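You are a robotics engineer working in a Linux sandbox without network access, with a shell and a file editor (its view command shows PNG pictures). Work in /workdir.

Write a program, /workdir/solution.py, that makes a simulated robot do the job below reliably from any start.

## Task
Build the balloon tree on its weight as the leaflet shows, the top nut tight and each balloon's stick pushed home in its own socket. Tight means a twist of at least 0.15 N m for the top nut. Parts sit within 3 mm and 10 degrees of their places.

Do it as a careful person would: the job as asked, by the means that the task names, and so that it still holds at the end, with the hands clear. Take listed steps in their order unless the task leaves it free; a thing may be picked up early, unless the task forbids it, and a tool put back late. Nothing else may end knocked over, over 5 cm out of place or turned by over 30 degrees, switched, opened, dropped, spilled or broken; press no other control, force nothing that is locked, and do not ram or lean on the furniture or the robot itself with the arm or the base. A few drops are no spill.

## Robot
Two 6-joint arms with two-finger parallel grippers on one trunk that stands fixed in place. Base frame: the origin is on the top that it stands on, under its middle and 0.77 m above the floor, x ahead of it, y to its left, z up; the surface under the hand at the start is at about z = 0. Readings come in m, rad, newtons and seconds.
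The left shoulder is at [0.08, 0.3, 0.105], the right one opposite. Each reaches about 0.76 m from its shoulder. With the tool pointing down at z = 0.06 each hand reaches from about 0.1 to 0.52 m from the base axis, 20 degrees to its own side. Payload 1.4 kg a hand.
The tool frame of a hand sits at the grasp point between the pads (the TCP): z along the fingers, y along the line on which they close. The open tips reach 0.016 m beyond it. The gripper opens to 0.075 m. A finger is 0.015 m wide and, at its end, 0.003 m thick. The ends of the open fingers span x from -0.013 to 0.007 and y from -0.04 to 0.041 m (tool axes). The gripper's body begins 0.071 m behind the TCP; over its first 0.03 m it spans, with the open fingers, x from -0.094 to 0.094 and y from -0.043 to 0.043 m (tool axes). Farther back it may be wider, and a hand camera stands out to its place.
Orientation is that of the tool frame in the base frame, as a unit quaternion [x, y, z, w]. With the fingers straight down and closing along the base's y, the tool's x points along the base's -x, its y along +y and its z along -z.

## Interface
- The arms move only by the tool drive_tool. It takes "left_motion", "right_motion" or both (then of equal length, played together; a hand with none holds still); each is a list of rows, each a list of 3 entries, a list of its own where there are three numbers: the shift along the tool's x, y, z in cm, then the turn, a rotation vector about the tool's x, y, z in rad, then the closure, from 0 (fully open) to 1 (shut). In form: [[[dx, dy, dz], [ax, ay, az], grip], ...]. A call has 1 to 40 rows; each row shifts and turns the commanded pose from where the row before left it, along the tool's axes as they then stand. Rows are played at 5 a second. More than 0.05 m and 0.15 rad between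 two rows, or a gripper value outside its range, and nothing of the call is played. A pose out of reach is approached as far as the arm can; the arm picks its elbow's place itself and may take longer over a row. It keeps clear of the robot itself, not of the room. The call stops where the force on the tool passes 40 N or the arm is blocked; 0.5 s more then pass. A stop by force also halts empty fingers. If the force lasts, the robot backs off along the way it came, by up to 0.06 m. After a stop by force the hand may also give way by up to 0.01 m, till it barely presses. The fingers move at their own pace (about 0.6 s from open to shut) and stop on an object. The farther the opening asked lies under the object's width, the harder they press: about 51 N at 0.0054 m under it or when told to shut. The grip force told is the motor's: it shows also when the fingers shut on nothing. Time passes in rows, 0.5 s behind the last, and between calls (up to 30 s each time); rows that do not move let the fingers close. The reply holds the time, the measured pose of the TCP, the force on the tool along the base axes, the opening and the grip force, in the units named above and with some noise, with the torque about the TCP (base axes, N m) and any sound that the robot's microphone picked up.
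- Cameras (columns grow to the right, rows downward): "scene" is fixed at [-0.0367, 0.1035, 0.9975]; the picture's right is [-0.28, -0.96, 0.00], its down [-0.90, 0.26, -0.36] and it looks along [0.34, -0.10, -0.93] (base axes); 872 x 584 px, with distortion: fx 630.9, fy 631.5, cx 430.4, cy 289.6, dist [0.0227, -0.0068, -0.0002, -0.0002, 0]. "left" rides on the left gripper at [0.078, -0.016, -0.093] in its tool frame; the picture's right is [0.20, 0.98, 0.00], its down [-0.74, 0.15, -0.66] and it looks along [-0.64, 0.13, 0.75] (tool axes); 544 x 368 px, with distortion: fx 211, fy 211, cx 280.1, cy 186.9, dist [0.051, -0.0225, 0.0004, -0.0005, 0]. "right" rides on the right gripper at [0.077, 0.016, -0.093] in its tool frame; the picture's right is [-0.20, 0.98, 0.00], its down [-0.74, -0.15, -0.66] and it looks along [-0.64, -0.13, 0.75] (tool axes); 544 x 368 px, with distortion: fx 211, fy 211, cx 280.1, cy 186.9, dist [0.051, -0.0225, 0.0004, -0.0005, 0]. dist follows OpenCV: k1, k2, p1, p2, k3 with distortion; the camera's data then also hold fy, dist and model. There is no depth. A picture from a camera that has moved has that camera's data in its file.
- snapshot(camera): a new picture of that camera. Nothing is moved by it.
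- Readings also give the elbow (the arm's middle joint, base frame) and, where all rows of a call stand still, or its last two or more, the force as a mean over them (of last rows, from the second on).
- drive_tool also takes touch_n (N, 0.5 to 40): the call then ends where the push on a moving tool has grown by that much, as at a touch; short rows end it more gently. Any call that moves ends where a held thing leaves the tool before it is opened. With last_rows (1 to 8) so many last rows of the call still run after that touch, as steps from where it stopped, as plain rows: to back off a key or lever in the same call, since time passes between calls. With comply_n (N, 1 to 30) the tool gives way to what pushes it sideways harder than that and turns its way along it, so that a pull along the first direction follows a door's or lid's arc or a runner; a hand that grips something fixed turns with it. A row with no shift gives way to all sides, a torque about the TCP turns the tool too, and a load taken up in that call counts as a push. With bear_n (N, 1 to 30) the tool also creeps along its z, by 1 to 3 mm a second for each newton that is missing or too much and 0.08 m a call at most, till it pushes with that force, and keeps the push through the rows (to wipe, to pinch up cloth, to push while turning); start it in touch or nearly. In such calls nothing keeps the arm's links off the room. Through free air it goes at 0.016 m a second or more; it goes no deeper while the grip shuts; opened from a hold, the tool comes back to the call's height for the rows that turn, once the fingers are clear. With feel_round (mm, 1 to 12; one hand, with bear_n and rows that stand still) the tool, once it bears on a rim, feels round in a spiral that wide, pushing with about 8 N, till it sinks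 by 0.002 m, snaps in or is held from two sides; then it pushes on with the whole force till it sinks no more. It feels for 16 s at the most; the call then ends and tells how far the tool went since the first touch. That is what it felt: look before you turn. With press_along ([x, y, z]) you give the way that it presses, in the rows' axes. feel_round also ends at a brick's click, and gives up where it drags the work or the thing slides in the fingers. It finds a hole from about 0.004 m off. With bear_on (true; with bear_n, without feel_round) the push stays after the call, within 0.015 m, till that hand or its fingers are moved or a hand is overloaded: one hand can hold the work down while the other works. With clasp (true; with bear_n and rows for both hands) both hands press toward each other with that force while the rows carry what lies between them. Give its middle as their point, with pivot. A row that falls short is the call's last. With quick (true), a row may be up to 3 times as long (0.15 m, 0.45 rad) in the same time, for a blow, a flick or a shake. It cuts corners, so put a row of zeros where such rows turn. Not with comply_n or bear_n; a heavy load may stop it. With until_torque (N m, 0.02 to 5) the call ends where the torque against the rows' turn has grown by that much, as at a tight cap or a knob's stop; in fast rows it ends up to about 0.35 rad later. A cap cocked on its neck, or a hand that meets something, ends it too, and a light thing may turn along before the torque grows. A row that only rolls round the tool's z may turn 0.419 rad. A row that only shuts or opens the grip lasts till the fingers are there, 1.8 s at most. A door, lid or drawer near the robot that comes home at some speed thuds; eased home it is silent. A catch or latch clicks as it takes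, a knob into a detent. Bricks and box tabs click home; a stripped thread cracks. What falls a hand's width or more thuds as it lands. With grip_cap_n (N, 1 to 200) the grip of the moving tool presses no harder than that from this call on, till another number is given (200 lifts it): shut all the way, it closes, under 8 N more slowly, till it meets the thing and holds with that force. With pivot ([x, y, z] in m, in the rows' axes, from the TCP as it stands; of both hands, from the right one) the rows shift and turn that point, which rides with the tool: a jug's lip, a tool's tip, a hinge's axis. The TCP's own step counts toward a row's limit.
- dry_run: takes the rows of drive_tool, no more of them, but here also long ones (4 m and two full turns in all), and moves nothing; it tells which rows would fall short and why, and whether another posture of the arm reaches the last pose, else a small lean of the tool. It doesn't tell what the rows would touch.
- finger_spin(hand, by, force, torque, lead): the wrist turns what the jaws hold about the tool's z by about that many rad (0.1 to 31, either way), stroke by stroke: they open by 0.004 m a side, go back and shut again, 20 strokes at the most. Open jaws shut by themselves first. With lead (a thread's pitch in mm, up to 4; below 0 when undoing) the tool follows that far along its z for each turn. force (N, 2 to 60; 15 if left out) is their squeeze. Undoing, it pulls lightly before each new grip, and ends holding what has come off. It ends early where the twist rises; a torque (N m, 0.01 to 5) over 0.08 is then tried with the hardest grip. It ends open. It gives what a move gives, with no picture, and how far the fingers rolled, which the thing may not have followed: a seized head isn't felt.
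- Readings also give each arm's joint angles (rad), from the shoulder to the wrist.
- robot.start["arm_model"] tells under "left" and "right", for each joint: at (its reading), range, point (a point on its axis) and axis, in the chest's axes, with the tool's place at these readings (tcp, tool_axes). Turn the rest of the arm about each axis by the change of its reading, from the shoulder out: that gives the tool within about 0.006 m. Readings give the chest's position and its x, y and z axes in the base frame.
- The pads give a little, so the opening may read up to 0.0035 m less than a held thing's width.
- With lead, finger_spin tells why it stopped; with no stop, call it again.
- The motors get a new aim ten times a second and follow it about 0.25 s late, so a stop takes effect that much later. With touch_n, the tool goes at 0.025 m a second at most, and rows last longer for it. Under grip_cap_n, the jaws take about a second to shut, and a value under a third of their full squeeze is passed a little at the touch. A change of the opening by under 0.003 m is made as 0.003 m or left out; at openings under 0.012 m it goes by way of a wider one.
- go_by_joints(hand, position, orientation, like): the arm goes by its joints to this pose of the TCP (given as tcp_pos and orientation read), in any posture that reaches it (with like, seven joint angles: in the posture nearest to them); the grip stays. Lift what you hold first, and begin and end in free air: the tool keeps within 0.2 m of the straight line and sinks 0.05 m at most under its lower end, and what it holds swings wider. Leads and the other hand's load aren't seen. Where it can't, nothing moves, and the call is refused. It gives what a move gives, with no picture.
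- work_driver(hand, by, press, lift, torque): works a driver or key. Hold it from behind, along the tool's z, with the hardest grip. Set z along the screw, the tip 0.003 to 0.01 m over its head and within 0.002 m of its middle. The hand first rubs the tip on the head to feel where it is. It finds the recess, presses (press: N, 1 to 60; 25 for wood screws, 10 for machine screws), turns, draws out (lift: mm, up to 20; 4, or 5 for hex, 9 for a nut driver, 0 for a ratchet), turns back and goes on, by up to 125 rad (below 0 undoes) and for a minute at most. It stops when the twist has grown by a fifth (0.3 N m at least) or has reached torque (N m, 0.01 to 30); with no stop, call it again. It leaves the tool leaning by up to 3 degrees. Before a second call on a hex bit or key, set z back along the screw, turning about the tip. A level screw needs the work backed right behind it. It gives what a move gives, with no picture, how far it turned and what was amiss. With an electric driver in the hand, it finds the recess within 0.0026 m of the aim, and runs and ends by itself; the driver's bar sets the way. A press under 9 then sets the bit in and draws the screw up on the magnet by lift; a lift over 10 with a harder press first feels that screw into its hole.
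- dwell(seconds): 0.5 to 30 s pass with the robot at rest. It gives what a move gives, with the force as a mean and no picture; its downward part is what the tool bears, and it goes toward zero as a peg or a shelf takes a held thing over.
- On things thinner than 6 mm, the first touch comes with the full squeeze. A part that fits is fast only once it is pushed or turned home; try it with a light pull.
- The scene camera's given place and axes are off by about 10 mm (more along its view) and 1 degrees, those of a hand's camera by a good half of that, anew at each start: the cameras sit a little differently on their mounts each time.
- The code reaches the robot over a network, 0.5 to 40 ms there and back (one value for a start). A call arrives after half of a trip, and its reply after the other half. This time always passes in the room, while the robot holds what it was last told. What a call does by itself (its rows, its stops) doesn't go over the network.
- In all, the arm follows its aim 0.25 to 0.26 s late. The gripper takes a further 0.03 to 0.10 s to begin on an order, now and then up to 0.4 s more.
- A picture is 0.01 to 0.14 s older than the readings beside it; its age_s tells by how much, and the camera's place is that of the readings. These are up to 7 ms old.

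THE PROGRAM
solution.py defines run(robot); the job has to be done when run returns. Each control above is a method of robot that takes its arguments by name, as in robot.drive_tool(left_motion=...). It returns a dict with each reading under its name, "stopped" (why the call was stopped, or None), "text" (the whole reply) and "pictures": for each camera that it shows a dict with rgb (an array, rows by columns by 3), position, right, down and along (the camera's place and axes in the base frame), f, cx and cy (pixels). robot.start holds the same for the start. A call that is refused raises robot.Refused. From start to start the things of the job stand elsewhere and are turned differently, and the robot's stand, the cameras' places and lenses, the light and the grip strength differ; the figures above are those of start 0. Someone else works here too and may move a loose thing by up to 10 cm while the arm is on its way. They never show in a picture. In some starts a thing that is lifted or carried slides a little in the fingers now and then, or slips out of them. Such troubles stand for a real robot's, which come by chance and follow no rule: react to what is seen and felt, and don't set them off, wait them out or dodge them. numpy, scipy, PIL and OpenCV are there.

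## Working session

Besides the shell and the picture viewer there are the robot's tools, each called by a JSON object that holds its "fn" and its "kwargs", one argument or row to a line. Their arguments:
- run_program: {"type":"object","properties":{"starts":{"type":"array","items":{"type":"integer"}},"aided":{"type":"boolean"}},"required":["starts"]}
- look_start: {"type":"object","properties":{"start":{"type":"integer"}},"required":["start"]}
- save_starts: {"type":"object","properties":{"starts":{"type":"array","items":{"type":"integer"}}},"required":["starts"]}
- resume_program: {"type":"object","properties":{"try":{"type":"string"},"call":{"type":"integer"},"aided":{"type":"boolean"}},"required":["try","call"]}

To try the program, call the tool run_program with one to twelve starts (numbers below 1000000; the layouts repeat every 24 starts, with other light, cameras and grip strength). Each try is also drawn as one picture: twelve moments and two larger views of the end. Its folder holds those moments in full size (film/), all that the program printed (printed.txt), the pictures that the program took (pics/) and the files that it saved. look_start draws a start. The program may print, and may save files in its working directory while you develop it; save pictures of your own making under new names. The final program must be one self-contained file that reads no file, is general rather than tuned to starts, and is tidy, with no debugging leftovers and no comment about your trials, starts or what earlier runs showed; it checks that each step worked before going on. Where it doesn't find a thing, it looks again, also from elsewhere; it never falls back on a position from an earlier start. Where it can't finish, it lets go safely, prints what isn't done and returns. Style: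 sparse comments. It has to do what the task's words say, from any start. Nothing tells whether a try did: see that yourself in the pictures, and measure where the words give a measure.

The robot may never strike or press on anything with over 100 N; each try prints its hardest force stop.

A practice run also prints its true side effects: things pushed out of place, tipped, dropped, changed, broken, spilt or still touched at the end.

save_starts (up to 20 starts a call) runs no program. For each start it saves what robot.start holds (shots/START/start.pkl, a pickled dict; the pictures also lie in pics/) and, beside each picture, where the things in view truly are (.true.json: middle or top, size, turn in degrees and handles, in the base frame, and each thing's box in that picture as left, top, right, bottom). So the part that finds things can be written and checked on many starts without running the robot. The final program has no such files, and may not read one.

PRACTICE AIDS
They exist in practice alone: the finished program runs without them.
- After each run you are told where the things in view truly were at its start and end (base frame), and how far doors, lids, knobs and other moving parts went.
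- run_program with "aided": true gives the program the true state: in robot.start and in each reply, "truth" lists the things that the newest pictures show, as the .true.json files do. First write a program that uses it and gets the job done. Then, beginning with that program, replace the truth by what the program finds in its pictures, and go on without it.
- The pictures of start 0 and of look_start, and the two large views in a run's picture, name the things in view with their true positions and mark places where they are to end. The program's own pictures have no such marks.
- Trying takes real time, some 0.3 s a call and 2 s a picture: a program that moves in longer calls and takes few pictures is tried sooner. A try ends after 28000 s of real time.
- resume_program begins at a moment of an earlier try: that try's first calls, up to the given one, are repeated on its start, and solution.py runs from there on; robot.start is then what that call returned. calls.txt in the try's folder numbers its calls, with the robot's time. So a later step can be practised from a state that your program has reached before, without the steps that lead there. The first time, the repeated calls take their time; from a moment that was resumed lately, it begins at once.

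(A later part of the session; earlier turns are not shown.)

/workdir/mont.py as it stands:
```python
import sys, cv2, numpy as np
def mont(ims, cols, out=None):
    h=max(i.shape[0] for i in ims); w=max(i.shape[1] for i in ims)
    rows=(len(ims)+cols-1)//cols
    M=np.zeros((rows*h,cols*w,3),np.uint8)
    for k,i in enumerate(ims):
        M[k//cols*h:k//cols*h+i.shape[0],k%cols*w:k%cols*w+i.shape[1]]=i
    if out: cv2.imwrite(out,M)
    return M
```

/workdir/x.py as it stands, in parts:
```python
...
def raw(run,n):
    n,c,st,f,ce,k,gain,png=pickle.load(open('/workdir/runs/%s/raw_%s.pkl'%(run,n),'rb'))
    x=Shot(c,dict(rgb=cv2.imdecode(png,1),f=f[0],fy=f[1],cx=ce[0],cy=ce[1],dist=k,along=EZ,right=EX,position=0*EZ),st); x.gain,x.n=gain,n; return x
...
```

```bash
cd /workdir; cat src/m_build.py src/n_run.py
```

```text
# ---------------------------------------------------------------- building the tree

SEATED_ON = np.diag(np.square([0.0005, 0.0005, 0.002, 0.02, 0.02, 0.05]))
STROKE = 1.7
PATIENCE = 50


class Builder(Planner):

    def __init__(self, robot):
        super().__init__(robot)
        self.stood = self.tight = self.done = False
        self.handovers = 0

    def stand_weight(self):
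        """Drag the weight by its rod to where the tree can be built."""
        weight, goal = self.weight, self.best_stand()
        parts = [(thing.shape, thing.T) for thing in self.tree() if thing is not weight]
        free = [g for g in grasps('weight') for B in [tool_beads('left', g.opening)]
                if clearance_of(apply(g.G, B[:, :3]), B[:, 3], parts) > 0.003]
        for _ in range(5):
            W, options = weight.T, []
            if not free or not differ('weight', W, goal, 0.008, 0.07):
                break
            for share in (1, 0.8, 0.6, 0.45, 0.3):
                way = [blend(W, goal, s) for s in np.linspace(0, share, 6)]

                def dragging(T, G, grasp):
                    return taking(T, G, grasp)[:3] + [(at @ G, grasp.opening, 0.008) for at in way[1:]] + [
                        (backed(way[-1] @ G, 0.03), grasp.opening, 0.008)]

                options = [(ease - 3 * grasp.spot[2, 3], hand, grasp) for hand in HANDS for grasp, ease in eases(rated(
                    self.room(hand, (OTHER[hand], weight)), W[None], free, dragging)).items()]
                if options:
                    break
            if not options:
                break
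            _, hand, grasp = max(options, key=lambda option: option[0])
            self.make_room(hand, [at @ grasp.G for at in way])
            self.take(hand, weight, grasp, W)
            try:
                self.glide(hand, way[-1] @ inv(weight.T), 0.004, force=4 * EZ, about=weight.T)
            finally:
                self.release(hand, grasp.opening)
                T = pose(rz(heading(weight.T[:3, 0])), apply(weight.T, grasp.spot[:3, 3]) * [1, 1, 0])
                self.world.reset(weight, None, T, np.diag(np.square([0.005, 0.005, 0, 0, 0, 0.06])))
            self.retreat(hand)
            self.look([hand, 'scene'])
        self.stood = True

    def offset(self, thing, place, S, aside=np.zeros(3)):
        """How far the thing's lower end lies beside its way in, and how far above its seat."""
        D = inv(self.site(place) @ S) @ self.where(thing)
        bottom = thing.shape.corners[:, 2].min()
        return norm((apply(D, [0, 0, bottom]) - aside)[:2]), D[2, 3]

    def measure(self, hand, place, S):
        """See the held thing over its place from two sides; gives the cameras that go on watching."""
        thing, other, room = self.held(hand), OTHER[hand], self.room(hand)
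        seat, grasp = self.site(place) @ S, self.holding(hand)
        keep_off = [(thing.shape, seat)] + [body for tool, _, _ in place.putting(seat, grasp.G, grasp) for body in arm_bodies(
            room.stand @ links(hand, room.solve(tool)[0]), grasp.opening)]
        point = apply(raised(seat, place.depth + HOVER / 2), [0, 0, thing.shape.corners[:, 2].min()])
        shots = []
        for _ in range(2):
            if self.observe(other, point, [shot.C[:3, 3] for shot in shots], keep_off, axis=seat[:3, 2]):
                shots.append(self.snap(other))
        self.world.loosen(self.weight, NUDGED)
        self.check_load(hand, [hand], shots)
        return HANDS if shots else [hand]

    def line_up(self, hand, place, S, cameras):
        """Bring the thing to just over its place."""
        thing = self.held(hand)
        tip = [0, 0, thing.shape.corners[:, 2].min()]
        for attempt, up in enumerate((0.004, 0.003, 0.003)):
            goal = raised(self.site(place) @ S, place.depth + up)
            if attempt == 0:
                self.glide(hand, goal @ inv(thing.T), 0.004)
            self.servo(hand, goal @ inv(thing.T), apply(thing.T, tip), goal[:3, 2], 0.0007, 0.016, 5)
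            if thing in self.look(cameras, [thing]):
                raise Setback('the %s is not in the fingers as it was' % thing.kind)
            if self.offset(thing, place, S)[0] < 0.0007:
                break

    def feel_in(self, hand, place, S, mouth):
        """Enter a mouth in short steps. Where they meet its rim, the thing is lifted off and aimed anew, in a widening spiral."""
        thing, seat = self.held(hand), self.site(place) @ S
        tip, aside, misses, rise, before = apply(thing.T, [0, 0, thing.shape.corners[:, 2].min()]), np.zeros(3), 0, 0, 0
        for _ in range(22):
            beside, height = self.offset(thing, place, S, aside)
            if beside > 0.005 or height < max(mouth - 0.006, place.rest + 0.0012):
                return beside < 0.005
            stalled = rise < 0 and before - 0.001 < height < mouth + 0.002
            misses += stalled and beside < 0.0009
            aside = rz(2.4 * misses) @ EX * 0.0005 * np.sqrt(max(misses - 1, 0))
            if stalled and (beside > 0.0009 or misses % 3 == 0):
                rise = 0.002
            else:
                rise = -0.003 if beside < 0.0009 or height < mouth + 0.0005 else 0
            self.servo(hand, seat @ pose(None, aside + EZ * (height + rise)) @ inv(thing.T), tip, seat[:3, 2], 0, 0.016, 1, 1)
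            before = height
        return False

    def sink(self, hand, place, S, up, jiggles):
        """Lower the thing along its way to so far above its seat, jiggling it if it catches."""
        thing, seat = self.held(hand), self.site(place) @ S
        self.glide(hand, raised(seat, up - 0.001) @ inv(thing.T), 0.002 if up > place.depth - 0.02 else 0.005)
        for reach in (0.001, 0.0016, 0.0022)[:jiggles]:
            height = self.offset(thing, place, S)[1]
            if height < up + 0.003:
                break
            a = np.arange(1, 21) * PI / 5
            shifts = np.c_[np.cos(a), np.sin(a), 0 * a] * (reach * np.minimum(np.minimum(a, a[-1] - a) / 1.5, 1))[:, None]
            path = raised(seat, height - 0.006) @ pose(rz(30 * reach * np.sin(0.75 * a)), shifts) @ inv(thing.T)
            self.follow(hand, self.room(hand).solve(path)[0])
            self.glide(hand, raised(seat, max(up - 0.001, height - 0.012)) @ inv(thing.T), 0.002)
        return self.offset(thing, place, S)[1] < up + 0.003

    def slide_home(self, hand, place, S, cameras):
        thing = self.held(hand)
        mouths = (place.depth, place.depth - (ROD_TOP - SHOULDER))[:1 + (thing.kind == 'sleeve')]
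        if not all(self.feel_in(hand, place, S, mouth) for mouth in mouths):
            return False
        for up in sorted({max(place.depth - down, place.rest) for down in (0.018, 1)}, reverse=True):
            if not self.sink(hand, place, S, up, 3 if thing.kind in ON_ROD else 1):
                return False
        if place is not TOP_NUT:
            seat = self.site(place) @ S
            self.glide(hand, raised(seat, -0.002) @ inv(thing.T), force=-4 * seat[:3, 2])
            self.play(hand, [self.arms[hand].q])
        self.world.loosen(self.weight, NUDGED)
        self.check_load(hand, cameras)
        beside, height = self.offset(thing, place, S)
        return beside < 0.003 and -0.004 < height - place.rest < (0.0025 if thing.kind in BALLOONS else 0.0022)

    def put(self, hand, place):
        thing, grasp = self.held(hand), self.holding(hand)
        T = self.put_options(hand, place, [grasp], leeway=0.003)[grasp][1]
        S, tools = inv(self.site(place)) @ T, [stage[0] for stage in place.putting(T, grasp.G, grasp)]
        self.make_room(hand, tools)
        self.reach(hand, tools[2])
        for _ in range(3):
            cameras = self.measure(hand, place, S)
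            grasp = self.holding(hand)
            if not self.put_options(hand, place, [grasp], leeway=0.005):
                raise Setback('the %s has slid in the fingers' % thing.kind)
            seated = False
            try:
                self.line_up(hand, place, S, cameras)
                seated = self.slide_home(hand, place, S, cameras)
            finally:
                if not seated:
                    self.glide(hand, raised(self.site(place) @ S, place.depth + HOVER) @ inv(thing.T), 0.004)
                    self.world.loosen(self.weight, 4 * NUDGED)
            if seated:
                break
        else:
            raise Setback('the %s does not go in' % place.name)
        seat = inv(self.weight.T) @ raised(self.site(place) @ (S if thing.kind in SUNK else np.eye(4)), place.rest)
        self.release(hand, grasp.width + 0.008)
        self.world.reset(thing, self.weight, seat, SEATED_ON)
        self.placed[place] = thing
        self.retreat(hand, 0.03)
        self.world.loosen(self.weight, NUDGED)
        self.look(cameras, [thing])

    def turn_nut(self, hand, tilt, roll, **options):
        """Roll the hand about the nut; gives the twist that the wrist reads at the end."""
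        here = over_nut(hand, self.weight.T, np.zeros(1), tilt)[0]
        start = heading(here[:3, :3].T @ self.tool(hand)[:3, 0])
        rolls = np.linspace(start, roll, int(abs(roll - start) / 0.12) + 2)[1:]
        reading = self.follow(hand, self.room(hand).solve(over_nut(hand, self.weight.T, rolls, tilt))[0], **options)
        if reading['stopped']:
            raise Setback('the %s hand was held up at the nut' % hand)
        return reading[hand + '_wrist_torque'][2]

    def tighten(self, hand, idle):
        """Wind the arm up against the nut; true if the nut bears the twist."""
        arm = self.arms[hand]
        self.set_gap(hand, 0, grip_cap_n=40)
        step, borne = np.linalg.solve(jacobian(hand, self.posture(hand)), [0, 0, 0, 0, 0, -0.02]), []
        for _ in range(16):
            borne.append(self.play(hand, [arm.aim + step])[hand + '_wrist_torque'][2] - idle)
            if len(borne) > 1 and min(borne[-2:]) > 0.24:
                break
        self.play(hand, [arm.q])
        return min(borne[-2:]) > 0.24

    def screw_nut(self):
        nut, W, rolls = self.placed[TOP_NUT], self.weight.T, np.linspace(-STROKE, STROKE + 0.3, 9)
        rooms = {hand: self.room(hand, (OTHER[hand], nut), 0.04) for hand in HANDS}
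        for tilt, hand in ((tilt, hand) for tilt in np.arange(0, 0.16, 0.02) for hand in HANDS):
            q, margin = rooms[hand].solve(over_nut(hand, W, rolls, tilt))
            if margin.min() > 0.02 and rooms[hand].clearance(q).min() > 0:
                sweep = [body for at in q for body in arm_bodies(rooms[hand].stand @ links(hand, at), 0.04)]
                braces = self.brace_poses(OTHER[hand], self.where(nut)[:3, 3], sweep)
                if len(braces):
                    break
        else:
            raise Setback('the nut cannot be turned here')
        other = OTHER[hand]
        self.travel(hand, PARK)
        try:
            self.brace(other, braces[0], 12)
            self.set_free_gap(hand, 0.04)
            self.reach(hand, shifted(over_nut(hand, W, np.zeros(1), tilt + 0.2)[0], 0.035 * EZ))
            self.look([hand])
            self.glide(hand, over_nut(hand, self.weight.T, np.zeros(1), tilt)[0], 0.004)
            self.tight = self.run_nut(hand, tilt)
        finally:
            self.set_gap(hand, 0.04, grip_cap_n=200)
            self.lean(other, np.zeros(3))
        self.turn_nut(hand, tilt, 0)
        self.glide(hand, shifted(over_nut(hand, self.weight.T, np.zeros(1), tilt + 0.2)[0], 0.035 * EZ))
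        self.glide(other, shifted(self.tool(other), 0.012 * EZ))
        self.retreat(other, 0.03)
        for thing in self.parts(SOCKETS):
            self.world.loosen(thing, np.diag(np.square([0, 0, 0, 0, 0, 0.06])))
        self.world.loosen(nut, SEATED_ON)
        self.look(HANDS)
        self.tight &= self.offset(nut, TOP_NUT, np.eye(4))[1] < 0.003
        if not self.tight:
            raise Setback('the nut is not tight')

    def run_nut(self, hand, tilt):
        """Screw the nut down stroke by stroke, with a grip that slips before the thread is overloaded."""
        nut, idle = self.placed[TOP_NUT], [0.1]
        for _ in range(20):
            self.turn_nut(hand, tilt, -STROKE)
            self.servo(hand, over_nut(hand, self.weight.T, np.array([-STROKE]), tilt)[0], within=0.001, tries=2)
            if abs(self.set_gap(hand, 0, grip_cap_n=20) - 0.025) > 0.003:
                raise Setback('the fingers did not shut on the nut')
            for roll in np.linspace(-STROKE, STROKE, 2 if nut.T[2, 3] > TOP_NUT.T[2, 3] + 0.003 else 5)[1:]:
                twist_read = self.turn_nut(hand, tilt, roll)
                if twist_read < np.median(idle) + 0.08:
                    idle.append(twist_read)
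                elif self.tighten(hand, np.median(idle)):
                    nut.T = pose(nut.T[:3, :3], TOP_NUT.T[:3, 3])
                    return True
                else:
                    break
            self.set_gap(hand, 0.04)
            nut.T = shifted(nut.T, -min(0.0006, nut.T[2, 3] - TOP_NUT.T[2, 3]) * EZ)
        return False

    def inspect(self, place):
        """Look closely at a part of the tree; if it isn't in its place, it counts as missing."""
        thing, shots = self.placed[place], []
        for _ in range(2):
            shots += self.close_up(apply(self.where(thing), heart_of(thing.kind)), shots)
        self.world.loosen(self.weight, NUDGED)
        self.world.loosen(thing, np.diag(np.square([0.001, 0.001, 0.003, 0.04, 0.04, 0.3])))
        if thing in self.heed(self.study(shots, [thing])):
            del self.placed[place]
            self.lose(thing)
            raise Setback('the %s is not in its place' % place.name)
        thing.sure = True

    def look_over(self):
        shots = []
        for hand in HANDS:
            if self.observe(hand, apply(self.weight.T, [0, 0, 0.13]), [shot.C[:3, 3] for shot in shots]):
                shots.append(self.snap(hand))
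            self.travel(hand, PARK)
        self.heed(self.study(shots + [self.snap('scene')], []))
        self.done = all(thing.sure for thing in self.placed.values())

    def set_aside(self, wanted, part, hand, grasp, T):
        if not part.sure:
            return self.examine(part)
        self.fetch(hand, part, grasp, T)
        self.set_down(hand, [(WEIGHT_ROOM, pose(None, thing.T[:3, 3] * [1, 1, 0])) for thing in [self.weight, *wanted]])

    def advance(self):
        """Do the next thing that the leaflet asks for."""
        held = [thing for thing in self.parts() if thing.parent in HANDS]
        if not held:
            self.handovers = 0
            self.look(['scene'])
            for slab in (self.block, self.board):
                if not slab.sure:
                    self.locate(slab)
            for place, thing in self.placed.items():
                if not thing.sure:
                    return self.inspect(place)
        if not self.stood and not held:
            return self.stand_weight()
        if TOP_NUT in self.placed and not self.tight:
            return self.screw_nut()
        places = self.open_places()
        if not places:
            return self.look_over()
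        things = held or [thing for thing in self.parts({place.kind for place in places}) if thing.parent is None]
        if not things:
            raise Setback('the %s cannot be found' % places[0].name)
        unsure = [thing for thing in things if not thing.sure and not held]
        if unsure:
            return self.examine(unsure[0])
        plan = self.handovers < 5 and self.choose(places, things, EFFORTS[:2])
        obstacle = not plan and not held and self.in_the_way(places, things)
        if obstacle:
            return self.set_aside(things, *obstacle)
        plan = plan or self.handovers < 5 and self.choose(places, things, EFFORTS[2:])
        awkward = not plan and not held and self.any_take(things, 0.002)
        if awkward:
            return self.set_aside(things, *awkward)
        if not plan:
            things[0].sure = False
            raise Setback('no way was found to bring the %s in' % ' or the '.join(place.name for place in places))
        place, thing, hand, grasp, T, handover = plan
        if not held:
            self.fetch(hand, thing, grasp, T)
        elif handover:
            self.handovers += 1
            self.hand_over(hand, *handover)
        else:
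            self.put(hand, place)

    def recover(self):
        """After a setback: unload the arms, and find out how things stand."""
        for hand in HANDS:
            self.relax(hand)
            if self.held(hand) and self.arms[hand].gap < 0.002:
                self.lose(self.held(hand))
        if self.locate(self.weight):
            self.stood = False
        for hand in HANDS:
            if self.held(hand) and not self.held(hand).sure:
                self.set_down(hand)
        if self.missing() and not any(map(self.held, HANDS)):
            self.take_stock()

    def build(self):
        troubled, patience, placed = False, PATIENCE, 0
        while not self.done and patience > 0:
            try:
                if troubled:
                    self.recover()
                troubled, patience = False, patience - 1
                self.advance()
            except (Setback, self.robot.Refused) as trouble:
                print('Setback:', trouble)
                troubled, patience = True, patience - 3
            if len(self.placed) > placed:
                patience, placed = PATIENCE, len(self.placed)

    def stand_down(self):
        """Lay down what is held, and take the hands away."""
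        for hand in HANDS:
            try:
                if self.held(hand):
                    self.set_down(hand)
                self.travel(hand, PARK)
            except (Setback, self.robot.Refused) as trouble:
                print('Setback:', trouble)

    def undone(self):
        return [place.name for place in PLACES if place not in self.placed] + ['tightening of the nut'] * (not self.tight)


def run(robot):
    job = Builder(robot)
    try:
        job.survey()
    except (Setback, robot.Refused) as trouble:
        print('Setback:', trouble)
    else:
        job.build()
    job.stand_down()
    print('Not done: %s.' % ', '.join(job.undone()) if job.undone() else 'The balloon tree is built.')
```

```bash
cd /workdir; cat lg.py; cat vw.py; grep -n "" runs/039_start17/log.txt | cut -c1-230 | sed -n 1,75p
```

```text
import sys,re
run=sys.argv[1]; a=int(sys.argv[2]) if len(sys.argv)>2 else 0; b=int(sys.argv[3]) if len(sys.argv)>3 else 99999; level=int(sys.argv[4]) if len(sys.argv)>4 else 1
n=0; out=[]
for l in open('/workdir/runs/%s/log.txt'%run):
    m=re.search(r'#(\d+)',l); n=int(m.group(1)) if m else n
    if not a<=n<=b: continue
    k=l.split()[0] if l.split() else ''
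    if level<3 and k=='look' and '!' not in l: continue
    if level<2 and k in('load','slide_home','find_weight','recover','turn_nut','grip','==','choose','line_up','sink','gather','examine') and not('False' in l and k in('sink',)) and not (k=='choose' and ('-> None' in l or 'spin' in l)): continue
    if level<2 and k=='->' and 'False' in l: continue
    l=l.rstrip().replace('[0 0 0] ','').replace('(left right) ','').replace('  ',' ')
    l=re.sub(r'choose \(.*?\) \(.*?\) -> ','choose ',l); l=re.sub(r' t\d+ ?$','',l); l=re.sub(r'(sink|line_up|slide_home) \w+ <.*?>',r'\1',l); l=re.sub(r' +',' ',l)
    print(l[:int(sys.argv[5]) if len(sys.argv)>5 else 170])
import sys,cv2; from mont import mont
run=sys.argv[1]; ims=[cv2.imread('runs/%s/look_%s.jpg'%(run,k)) for k in sys.argv[2:]]
n=len(ims); s=.72 if n<=4 else .48
mont([cv2.resize(i,None,fx=s,fy=s,interpolation=cv2.INTER_AREA) for i in ims],2 if n<=4 else 3,'v/a.png')
1:survey  #0 t0
2:  gather (. . . . . . .) -> purple[207 169   5]/t2 purple[350 279   5]/t2 teal[ 510 -129    8]/t88 teal[205 277   5]/t1 pink[351 171   5]/t2 pink[277 314   4]/t2 star[422 315   3]/t1 bow[ 342 -322   12]/t0 nut[ 293 -226   31]/t9
3:== ck #47 t93 cpu 12 wall 107
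4:stand_weight  #48 t93
5:  best_stand  -> [200  20   0] yaw 0 from [319  13   0] yaw -90, [0.69 0.52 0.91 0.68 0.78 0.89 0.76 0.76 0.72 0.91 0.75 0.85 0.91] #48 t93 cpu11
6:  take right weight rod/a48/z70 [319  13   0] #48 t93
7:      look #51 r: weight 327/0.46 board 62/0.03!
8:      look #53 r: weight 331/0.47 board 59/0.11!
9:    grip right weight rod/a48/z70 [0 0 0] (right) 200 -> gap9.9 F[-2 -2  2] #56 t116 
10:  look #63 r+s: weight 550/0.57
11:  take right weight rod/a48/z70 [231  16   0] #63 t128
12:      look #65 r: weight 330/0.53
13:      look #67 r: weight 335/0.49
14:    grip right weight rod/a48/z70 [0 0 0] (right) 200 -> gap9.9 F[ 2  1 -1] #70 t134 
15:  look #77 r+s: weight 526/0.63
16:  take right weight rod/a48/z70 [208  20   0] #77 t141
17:      look #79 r: weight 330/0.59
18:      look #81 r: weight 332/0.49
19:    grip right weight rod/a48/z70 [0 0 0] (right) 200 -> gap9.6 F[-1 -2  1] #85 t148 
20:  look #92 r+s: weight 525/0.64
21:== ck #93 t154 cpu 25 wall 186
22:locate board -> False [ 314 -218    0] #97 t154 
23:examine bow #97 t154
24:  look #102 r+r: 
25:  gather (. . .) {'bow': 1} -> bow[ 348 -323   11]/t38 missing {} #103 t166 
26:  look #103 r+r: bow 139/0.47
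27:== ck #104 t169 cpu 27 wall 207
28:examine sleeve #105 t169
29:  look #109 r+r: weight 19/0.38
30:  gather (. . .) {'sleeve': 1} -> sleeve[ 449 -122   11]/t0 missing {} #110 t178 
31:  look #110 r+r: sleeve 159/0.56 weight 19/0.38
32:== ck #111 t179 cpu 28 wall 220
33:examine sleeve #112 t179
34:  look #116 r+r: weight 315/0.47
35:  gather (. . .) {'sleeve': 1} -> sleeve[ 303 -172   30]/t0 missing {} #117 t188 
36:  look #117 r+r: sleeve 158/0.59 weight 316/0.48
37:== ck #118 t190 cpu 29 wall 231
38:choose (<lower sleeve> <bow>) (bow sleeve sleeve) ((False 0 14) (False 0.001 40)) -> (<lower sleeve> sleeve right body/a48/z4 [ 303 -172   30] None) #119 t190 
39:take right sleeve body/a48/z4 [ 303 -172   30] 200 #119 t190
40:    look #122 r: sleeve 46/0.40 weight 166/0.54
41:    look #124 r: sleeve 15/0.12 weight 127/0.46
42:  grip right sleeve body/a48/z4 [0 0 0] (right) 200 -> gap20.5 F[ 4 -1 -1] #128 t203 
43:look #131 r: sleeve 26/0.41 weight 236/0.49
44:load sleeve moved [-0.5 -0.1 -0.   0.   1.6  0.1] gap20.5 F[-2  0 -4]
45:fetched block 53/0.50 board 37/0.60
46:== ck #132 t207 cpu 30 wall 250
47:choose (<lower sleeve> <bow>) (sleeve) ((False 0 14) (False 0.001 40)) -> (<lower sleeve> sleeve right held/a30/z0 None None) #132 t207 
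48:put right <lower sleeve> #132 t207
49:  look #139 l+l+r: sleeve 87/0.45 weight 551/0.65
50:  load sleeve moved [-0.5 -0.2  0.7  0.1 -1.5  0.6] gap20.5 F[0 0 1]
51:    look #147 l+r: sleeve 59/0.49 weight 393/0.62
52:    look #150 l+r: sleeve 59/0.47 weight 388/0.63
53:  line_up right <lower sleeve> [0 0 0] (left right) -> rel[ 0.2 -0.2 95.8  0.3  0.   0.5] gap20.5 F[-1  0 -1] #150 t228 
54:    feel_in True 0.2,-0.1,3.2 -0.4,0.5,3.3 0.3,0.5,-0.4 0.9,0.6,-2.1 0.8,-0.2,-5.2 0.4,0.2,-7.5 gap20.5 F[-2 -3  0] #155 t232
55:    feel_in True 0.4,0.2,4.1 0.5,0.1,2.6 0.7,0.2,-0.8 0.9,-0.0,-3.2 0.2,0.0,-6.6 gap20.5 F[ 0 -2  0] #159 t235
56:    sink right <lower sleeve> [0 0 0] 0.0746 3 -> True rel[-0.5 -1.3 73.  -0.   0.2 -0.2] gap20.5 F[5 3 3] #160 t236 
57:    sink right <lower sleeve> [0 0 0] 0 3 -> True rel[-0.  -0.4 -0.1 -0.  -0.2 -0. ] gap20.5 F[2 0 4] #161 t240 
58:    look #165 l+r: sleeve 35/0.34 weight 429/0.45
59:    look #165 l+r: sleeve 34/0.35 weight 429/0.45
60:    load sleeve moved [ 0.4  0.  -0.5 -0.1  0.5 -0.2] gap20.5 F[2 2 1]
61:  slide_home right <lower sleeve> [0 0 0] (left right) -> True rel[ 0.  -0.4 -0.4 -0.4 -0.2 -0. ] gap20.5 F[2 2 1] #165 t241 
62:  look #171 l+r: sleeve 59/0.47 weight 482/0.54
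63:  -> off [ 0.2 -0.2 -0.2 -0.6 -0.2  0.2] TRUE weight [199, 17, 64] y-3.0 t0 | sleeve [199, 17, 47] y-13.0 t0 | sleeve [440, -125, 12] y-157.0 t0  
64:== ck #172 t247 cpu 33 wall 308
65:choose (<bow>) (bow) ((False 0 14) (False 0.001 40)) -> (<bow> bow right dome/a-35/z8 [ 347 -322   11] None) effort #173 t247 
66:take right bow dome/a-35/z8 [ 347 -322   11] 200 #173 t247
67:    look #176 r: bow 62/0.47
68:    look #178 r: bow 65/0.48
69:  grip right bow dome/a-35/z8 [0 0 0] (right) 200 -> gap37.6 F[-2 -1  5] #182 t260 
70:look #185 r: bow 59/0.46
71:load bow moved [-0.3 -0.   0.4  0.  -0.9 -0. ] gap37.6 F[-1  0 -4]
72:fetched block 0/0.00 board 40/0.49
73:== ck #186 t264 cpu 33 wall 326
74:choose (<bow>) (bow) ((False 0 14) (False 0.001 40)) -> (<bow> bow right held/a-29/z0 None None) #186 t264 
75:put right <bow> #186 t264
```

```bash
cd /workdir; grep -n "" runs/039_start17/log.txt | cut -c1-260 | sed -n 75,135p; grep -n "bow" runs/039_start17/log.txt | tail -3 | cut -c1-200; grep -n -i "bow\|PEG" src/c_models.py src/f_find.py
```

```text
75:put right <bow> #186 t264
76:  look #192 l+l+r: bow 223/0.29 weight 737/0.66
77:  look #192 l+l+r: bow 229/0.30 weight 736/0.67
78:  load bow moved [ 0.1 -0.3  1.1  1.1 -4.3  1.8] gap37.6 F[-5 -3 -1]
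79:    look #197 l+r: bow 123/0.28 weight 561/0.68
80:  line_up right <bow> [0 0 0] (left right) -> rel[-0.2  0.2 17.8  0.1  0.1 -0.6] gap37.6 F[5 3 0] #197 t286 
81:    feel_in False -0.2,0.2,5.3 0.2,0.9,3.0 0.8,-0.0,1.6 0.6,-0.5,-1.8 0.8,-1.0,-3.9 -0.3,-1.0,-4.3 0.2,-0.7,-3.8 0.4,0.1,-4.1 -0.1,-0.9,-4.5 -0.3,-1.7,-4.5 1.1,-1.0,-4.0 0.1,-0.9,-4.0 0.1,0.3,-2.5 0.9,1.2,-4.0 -1.1,-0.6,-4.1 -0.1,-0.3,-2.8 1.5,0.6,-4.1 -1.0
82:  slide_home right <bow> [0 0 0] (left right) -> False rel[ 1.1  1.5  8.3 -0.9 -0.2 -0.2] gap37.6 F[-2 -3  5] #219 t302 
83:  look #225 l+l+r: bow 247/0.30 weight 725/0.65
84:  look #225 l+l+r: bow 262/0.29 weight 727/0.65
85:  load bow moved [ 0.3  0.1  0.8  0.7 -2.  -0.3] gap37.6 F[-1 -2 -3]
86:    look #230 l+r: bow 156/0.30 weight 509/0.66
87:  line_up right <bow> [0 0 0] (left right) -> rel[ 0.1  0.1 17.5 -0.2 -0.6 -0.8] gap37.6 F[ 4  2 -1] #230 t317 
88:    feel_in False 0.2,0.0,5.0 0.7,0.8,2.7 0.8,0.1,1.1 0.1,-0.7,-1.2 0.5,-0.9,-4.3 -0.5,-1.2,-4.5 0.1,-0.5,-3.9 0.3,0.7,-4.7 -2.1,-1.3,-4.4 -0.2,-1.1,-3.7 0.9,0.5,-4.6 1.0,-0.2,-4.3 -0.8,-0.6,-4.3 -0.6,-0.4,-4.1 -0.1,0.6,-4.4 -1.6,-0.6,-4.7 0.2,-0.8,-3.5 1.0
89:  slide_home right <bow> [0 0 0] (left right) -> False rel[ 0.1  0.9  7.5 -1.5 -0.9 -0.7] gap37.6 F[-3 -2  6] #252 t334 
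90:  look #258 l+l+r: bow 233/0.31 weight 777/0.64
91:  look #258 l+l+r: bow 233/0.30 weight 778/0.64
92:  load bow moved [ 0.2  0.1  0.4  0.6 -0.9  0.9] gap37.6 F[ 1  0 -4]
93:    look #264 l+r: bow 160/0.27 weight 543/0.61
94:  line_up right <bow> [0 0 0] (left right) -> rel[ 0.2  0.  14.8  1.   0.6  0.9] gap37.6 F[1 2 2] #264 t352 
95:    feel_in False 0.1,0.2,2.3 0.2,0.6,0.5 0.2,0.5,-1.7 0.8,-0.6,-4.6 -1.2,-0.9,-4.6 -0.5,-0.4,-3.9 0.2,0.9,-4.9 0.3,0.1,-4.6 0.0,0.5,-4.6 -1.5,-0.5,-4.4 0.0,-0.6,-3.9 0.7,-0.4,-4.6 -0.5,-0.7,-5.0 0.5,0.0,-3.9 1.3,0.6,-4.5 -2.1,-1.6,-4.6 -0.9,-0.2,-2.1 -0.6,
96:  slide_home right <bow> [0 0 0] (left right) -> False rel[ 1.5 -0.6  8.4 -1.2 -0.3  0.1] gap37.6 F[ 5  2 -2] #286 t368 
97:  !! the bow does not go in (in put) #287 t369
98:== ck (trouble) #287 t369
99:recover  #287 t369
100:  locate weight -> False [206  19   0] #292 t371 
101:== ck #293 t372 cpu 39 wall 455
102:choose (<bow>) (bow) ((False 0 14) (False 0.001 40)) -> (<bow> bow right held/a-37/z0 None None) #293 t372 
103:put right <bow> #293 t372
104:  look #300 l+l+r: bow 226/0.26 weight 807/0.65
105:  look #300 l+l+r: bow 232/0.28 weight 808/0.65
106:  load bow moved [-0.6  0.1  0.1 -0.4  0.4 -0.4] gap37.6 F[-4 -1  0]
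107:    look #304 l+r: bow 166/0.26 weight 512/0.67
108:  line_up right <bow> [0 0 0] (left right) -> rel[-0.2  0.4 14.9  0.2 -0.1  0.1] gap37.6 F[0 0 3] #304 t393 
109:    feel_in False -0.2,0.5,2.4 -0.4,0.3,1.6 0.2,-0.6,-2.4 0.0,-0.3,-4.0 -0.2,-0.3,-5.2 -0.8,-0.5,-5.4 0.1,-0.3,-5.2 -0.0,0.1,-5.2 -0.7,-0.4,-5.5 0.3,0.0,-4.3 0.8,1.0,-5.4 -0.3,0.3,-5.6 -2.6,-2.2,-5.1 -0.3,-0.9,-4.6 -0.7,-0.3,-5.1 -0.7,-0.7,-5.4 0.3,-0.9,-5
110:  slide_home right <bow> [0 0 0] (left right) -> False rel[-0.1 -0.6  7.3 -0.9 -0.5  0.4] gap37.6 F[-2 -2  5] #326 t410 
111:  look #332 l+l+r: bow 292/0.25 weight 703/0.65
112:  look #332 l+l+r: bow 292/0.25 weight 703/0.65
113:  load bow moved [ 0.2  0.  -0.2  0.  -0.3 -0.6] gap37.6 F[ 0  1 -4]
114:    look #337 l+r: bow 185/0.27 weight 469/0.67
115:  line_up right <bow> [0 0 0] (left right) -> rel[-0.6  0.1 16.7  0.4  0.3 -0.2] gap37.6 F[ 4  2 -3] #337 t424 
116:    feel_in False -0.7,0.2,4.2 0.1,-0.3,0.8 0.7,-0.3,-3.3 0.3,0.3,-4.7 -1.0,-0.5,-4.8 -0.3,-0.7,-4.6 0.2,0.1,-5.0 -0.4,-0.3,-5.3 -1.2,-0.8,-5.1 0.2,-0.9,-4.8 0.3,-0.7,-4.7 0.3,-0.7,-4.5 0.6,0.3,-4.8 -1.7,-1.4,-4.6 -1.2,-0.1,-2.4 -0.6,0.4,-4.8 -1.2,0.0,-5.1
117:  slide_home right <bow> [0 0 0] (left right) -> False rel[ 0.7 -0.5  8.9 -1.2  0.4  0.1] gap37.6 F[ 5  1 -2] #359 t441 
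118:  look #366 l+l+r: bow 237/0.26 weight 767/0.62
119:  look #366 l+l+r: bow 249/0.27 weight 771/0.62
120:  load bow moved [-0.3  0.  -0.6 -0.3  1.4  0.4] gap37.3 F[ 2 -1 -4]
121:    look #370 l+r: bow 135/0.26 weight 546/0.60
122:  line_up right <bow> [0 0 0] (left right) -> rel[-0.1 -0.3 16.2 -0.  -0.  -0.4] gap37.3 F[ 7  2 -1] #370 t458 
123:    feel_in False -0.1,-0.3,3.7 -0.5,0.1,1.8 0.4,-0.3,-2.9 0.2,-0.1,-4.3 -0.0,-0.2,-4.7 -1.3,-1.0,-4.8 -0.0,-0.4,-4.7 -0.1,0.6,-4.6 -0.8,-0.9,-5.1 0.4,-1.1,-4.7 0.3,-0.7,-4.6 0.5,-1.0,-4.4 0.3,-0.2,-4.4 -2.1,-1.4,-4.8 -1.1,-1.1,-4.7 -1.3,-0.1,-4.7 -1.0,-0.
124:  slide_home right <bow> [0 0 0] (left right) -> False rel[-1.8 -0.2  9.3 -0.3  0.7  0.4] gap37.3 F[ 5  2 -2] #392 t475 
125:  !! the bow does not go in (in put) #393 t476
126:== ck (trouble) #393 t476
127:recover  #393 t476
128:  locate weight -> False [206  20   0] #398 t477 
129:== ck #399 t479 cpu 45 wall 577
130:choose (<bow>) (bow) ((False 0 14) (False 0.001 40)) -> (<bow> bow right held/a-35/z0 None None) #399 t479 
131:put right <bow> #399 t479
132:  look #406 l+l+r: bow 262/0.26 weight 742/0.57
133:  look #406 l+l+r: bow 251/0.26 weight 743/0.57
134:  load bow moved [ 0.4  0.2  0.4 -0.1 -2.   0.2] gap37.3 F[ 4  2 -1]
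135:    look #410 l+r: bow 120/0.30 weight 565/0.55
341:    sink right <bow> [0 0 0] 0 1 -> False rel[-1.1 -2.   3.2 -1.4  0.6 -0.5] gap37.0 F[5 0 3] #880 t1143 
342:  slide_home right <bow> [0 0 0] (left right) -> False rel[-1.1 -2.   3.2 -1.4  0.6 -0.5] gap37.0 F[5 0 3] #880 t1143 
343:  !! the bow does not go in (in put) #881 t1144
src/c_models.py:28:BOW_HOLE = np.array([0, -0.048, DECK])
src/c_models.py:40:    s.outline(circle(0.0035, 0, 12)[::-1] + BOW_HOLE, EZ, 'any')
src/c_models.py:79:PEG = 0.0125
src/c_models.py:82:def bow_shape():
src/c_models.py:85:    s.solid(drum(0.003, -PEG, 0.003, 0.001, 12), 'white', probes=0).probe([[0, 0, -0.011], [0, 0, -0.006]], -EZ, 'white')
src/c_models.py:144:          'leaflet': leaflet_shape(), 'sleeve': sleeve_shape(), 'nut': nut_shape(), 'bow': bow_shape(),
src/f_find.py:6:BODY_PAINT = {'purple': 'purple', 'teal': 'teal', 'pink': 'pink', 'star': 'gold', 'bow': 'red', 'nut': 'rose',
src/f_find.py:8:NEEDED = {'purple': 2, 'teal': 2, 'pink': 2, 'star': 1, 'bow': 1, 'nut': 1, 'hub4': 1, 'hub2': 1, 'sleeve': 2}
src/f_find.py:9:RESTING = {'sleeve': (0, 90), 'nut': (0, 90), 'bow': (0, 39, 129, 180), 'hub2': (0, 90, 180), 'hub4': (0, 180)}
src/f_find.py:10:SUNK = {'bow': 0, **dict.fromkeys(BALLOONS, 0.018)}
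src/f_find.py:16:    return np.array([0, 0, BELLY.get(kind, {'bow': 0.011, 'hub4': 0.011, 'hub2': 0.011}.get(kind, 0))])
src/f_find.py:142:        R = np.concatenate([turns @ rx(np.radians(tilt)) @ rz(spin) for spin in ((0, PI / 4) if kind == 'bow' else (0,))])
src/f_find.py:244:    P = apply(T, np.vstack([np.zeros(3), circle(0.007, 0, 8)]) + BOW_HOLE)
```

```bash
cd /workdir; ls runs/039_start17/look_19* runs/039_start17/look_17* runs/039_start17/look_18* runs/039_start17/look_10*; sed -n 76,100p src/c_models.py; python vw.py 039_start17 190l 191l 192r 196l 2>&1 | tail -1
```

```text
runs/039_start17/look_100r.jpg
runs/039_start17/look_102r.jpg
runs/039_start17/look_107r.jpg
runs/039_start17/look_109r.jpg
runs/039_start17/look_170l.jpg
runs/039_start17/look_171r.jpg
runs/039_start17/look_176r.jpg
runs/039_start17/look_178r.jpg
runs/039_start17/look_185r.jpg
runs/039_start17/look_189l.jpg
runs/039_start17/look_191l.jpg
runs/039_start17/look_192r.jpg
runs/039_start17/look_196l.jpg
runs/039_start17/look_197r.jpg
    return s.outline(circle(0.0042, NUT / 2, 12), EZ, 'rose', at=pose(rx(PI))).done(0)


PEG = 0.0125


def bow_shape():
    s = Shape(0.002).solid(np.vstack([square(0.014, 0), square(0.014, 0.0015)]), 'white', probes=0)
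    s.probe(square(0.0115, 0), -EZ, 'white')
    s.solid(drum(0.003, -PEG, 0.003, 0.001, 12), 'white', probes=0).probe([[0, 0, -0.011], [0, 0, -0.006]], -EZ, 'white')
    rings = ((0.015, 0.002), (0.02, 0.005), (0.019, 0.01), (0.0145, 0.019), (0.0065, 0.026))
    return s.solid(np.vstack([circle(r, z, 16) for r, z in rings]), 'red', 15e-4, False, probes=30).done(4)


HEART = np.array([[0, 69], [13, 80], [36, 103], [40.5, 112], [41, 124], [34, 133], [21, 138.5], [7, 134], [0, 122]]) / 1000
BELLY = {'pink': 0.108, 'purple': 0.108, 'teal': 0.105, 'star': 0.093}
STICK = 0.0525


def inflated(seam, apex):
    rings = [np.insert(apex + (np.array(seam) - apex) * np.cos(a), 1, 0.016 * np.sin(a), axis=1)
             for a in np.radians([0, 30, -30, 60, -60, 85, -85])]
    return np.vstack(rings)
```

```bash
cd /workdir; cat > t70.py <<'E'
import sys,cv2,numpy as np
from x import *
from mont import mont
run=sys.argv[1]; ims=[]
for k in sys.argv[2:]:
    k,cx,cy,r=k.split(':'); cx,cy,r=int(cx),int(cy),int(r)
    a=cv2.imread('runs/%s/look_%s.jpg'%(run,k)); b=raw(run,k).rgb[...,::-1]
    b=cv2.resize(b,(a.shape[1],a.shape[0]),interpolation=cv2.INTER_CUBIC)
    for i in (b,a): ims.append(cv2.resize(i[max(cy-r,0):cy+r,max(cx-r,0):cx+r],(390,390),interpolation=cv2.INTER_CUBIC))
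mont(ims,4,'v/a.png')
E
python vw.py 039_start17 189l 191l 192r 196l
```

```text
(no output)
```

View /workdir/v/a.png

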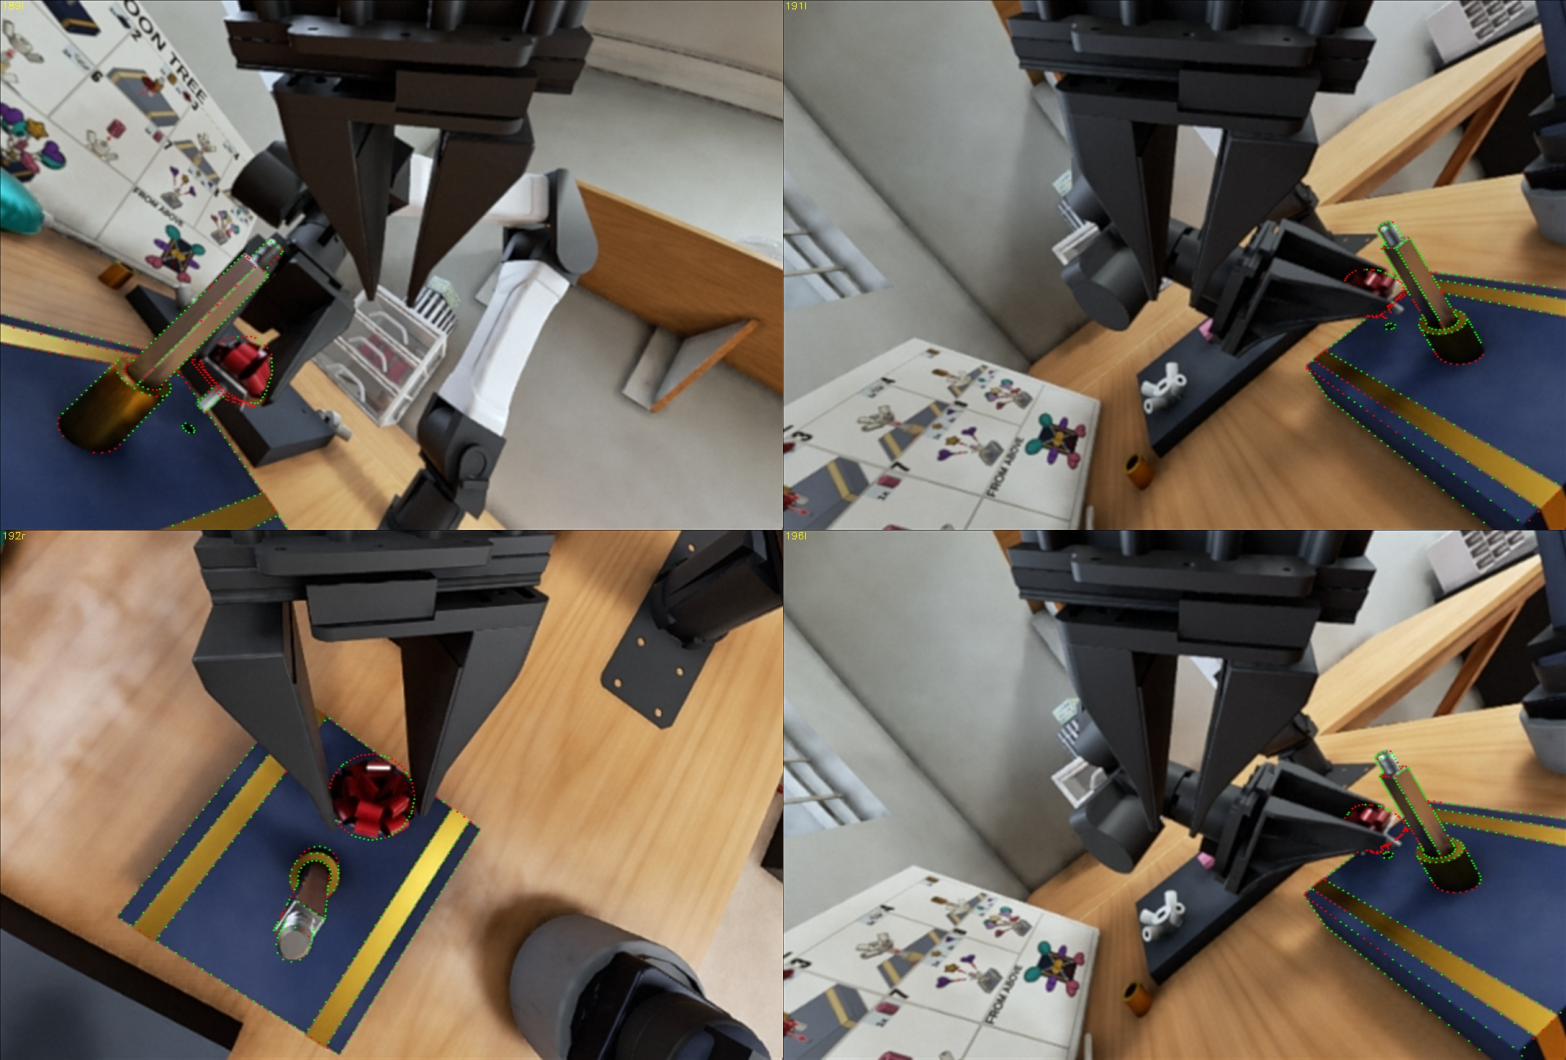

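```bash
cd /workdir; python t70.py 039_start17 189l:320:520:80 191l:820:400:70 196l:820:410:70 192r:510:370:90; grep -n "bow" runs/039_start17/printed.txt | head -3
```

```text
1:Setback: the bow does not go in
2:Setback: the bow does not go in
3:Setback: the bow does not go in
```

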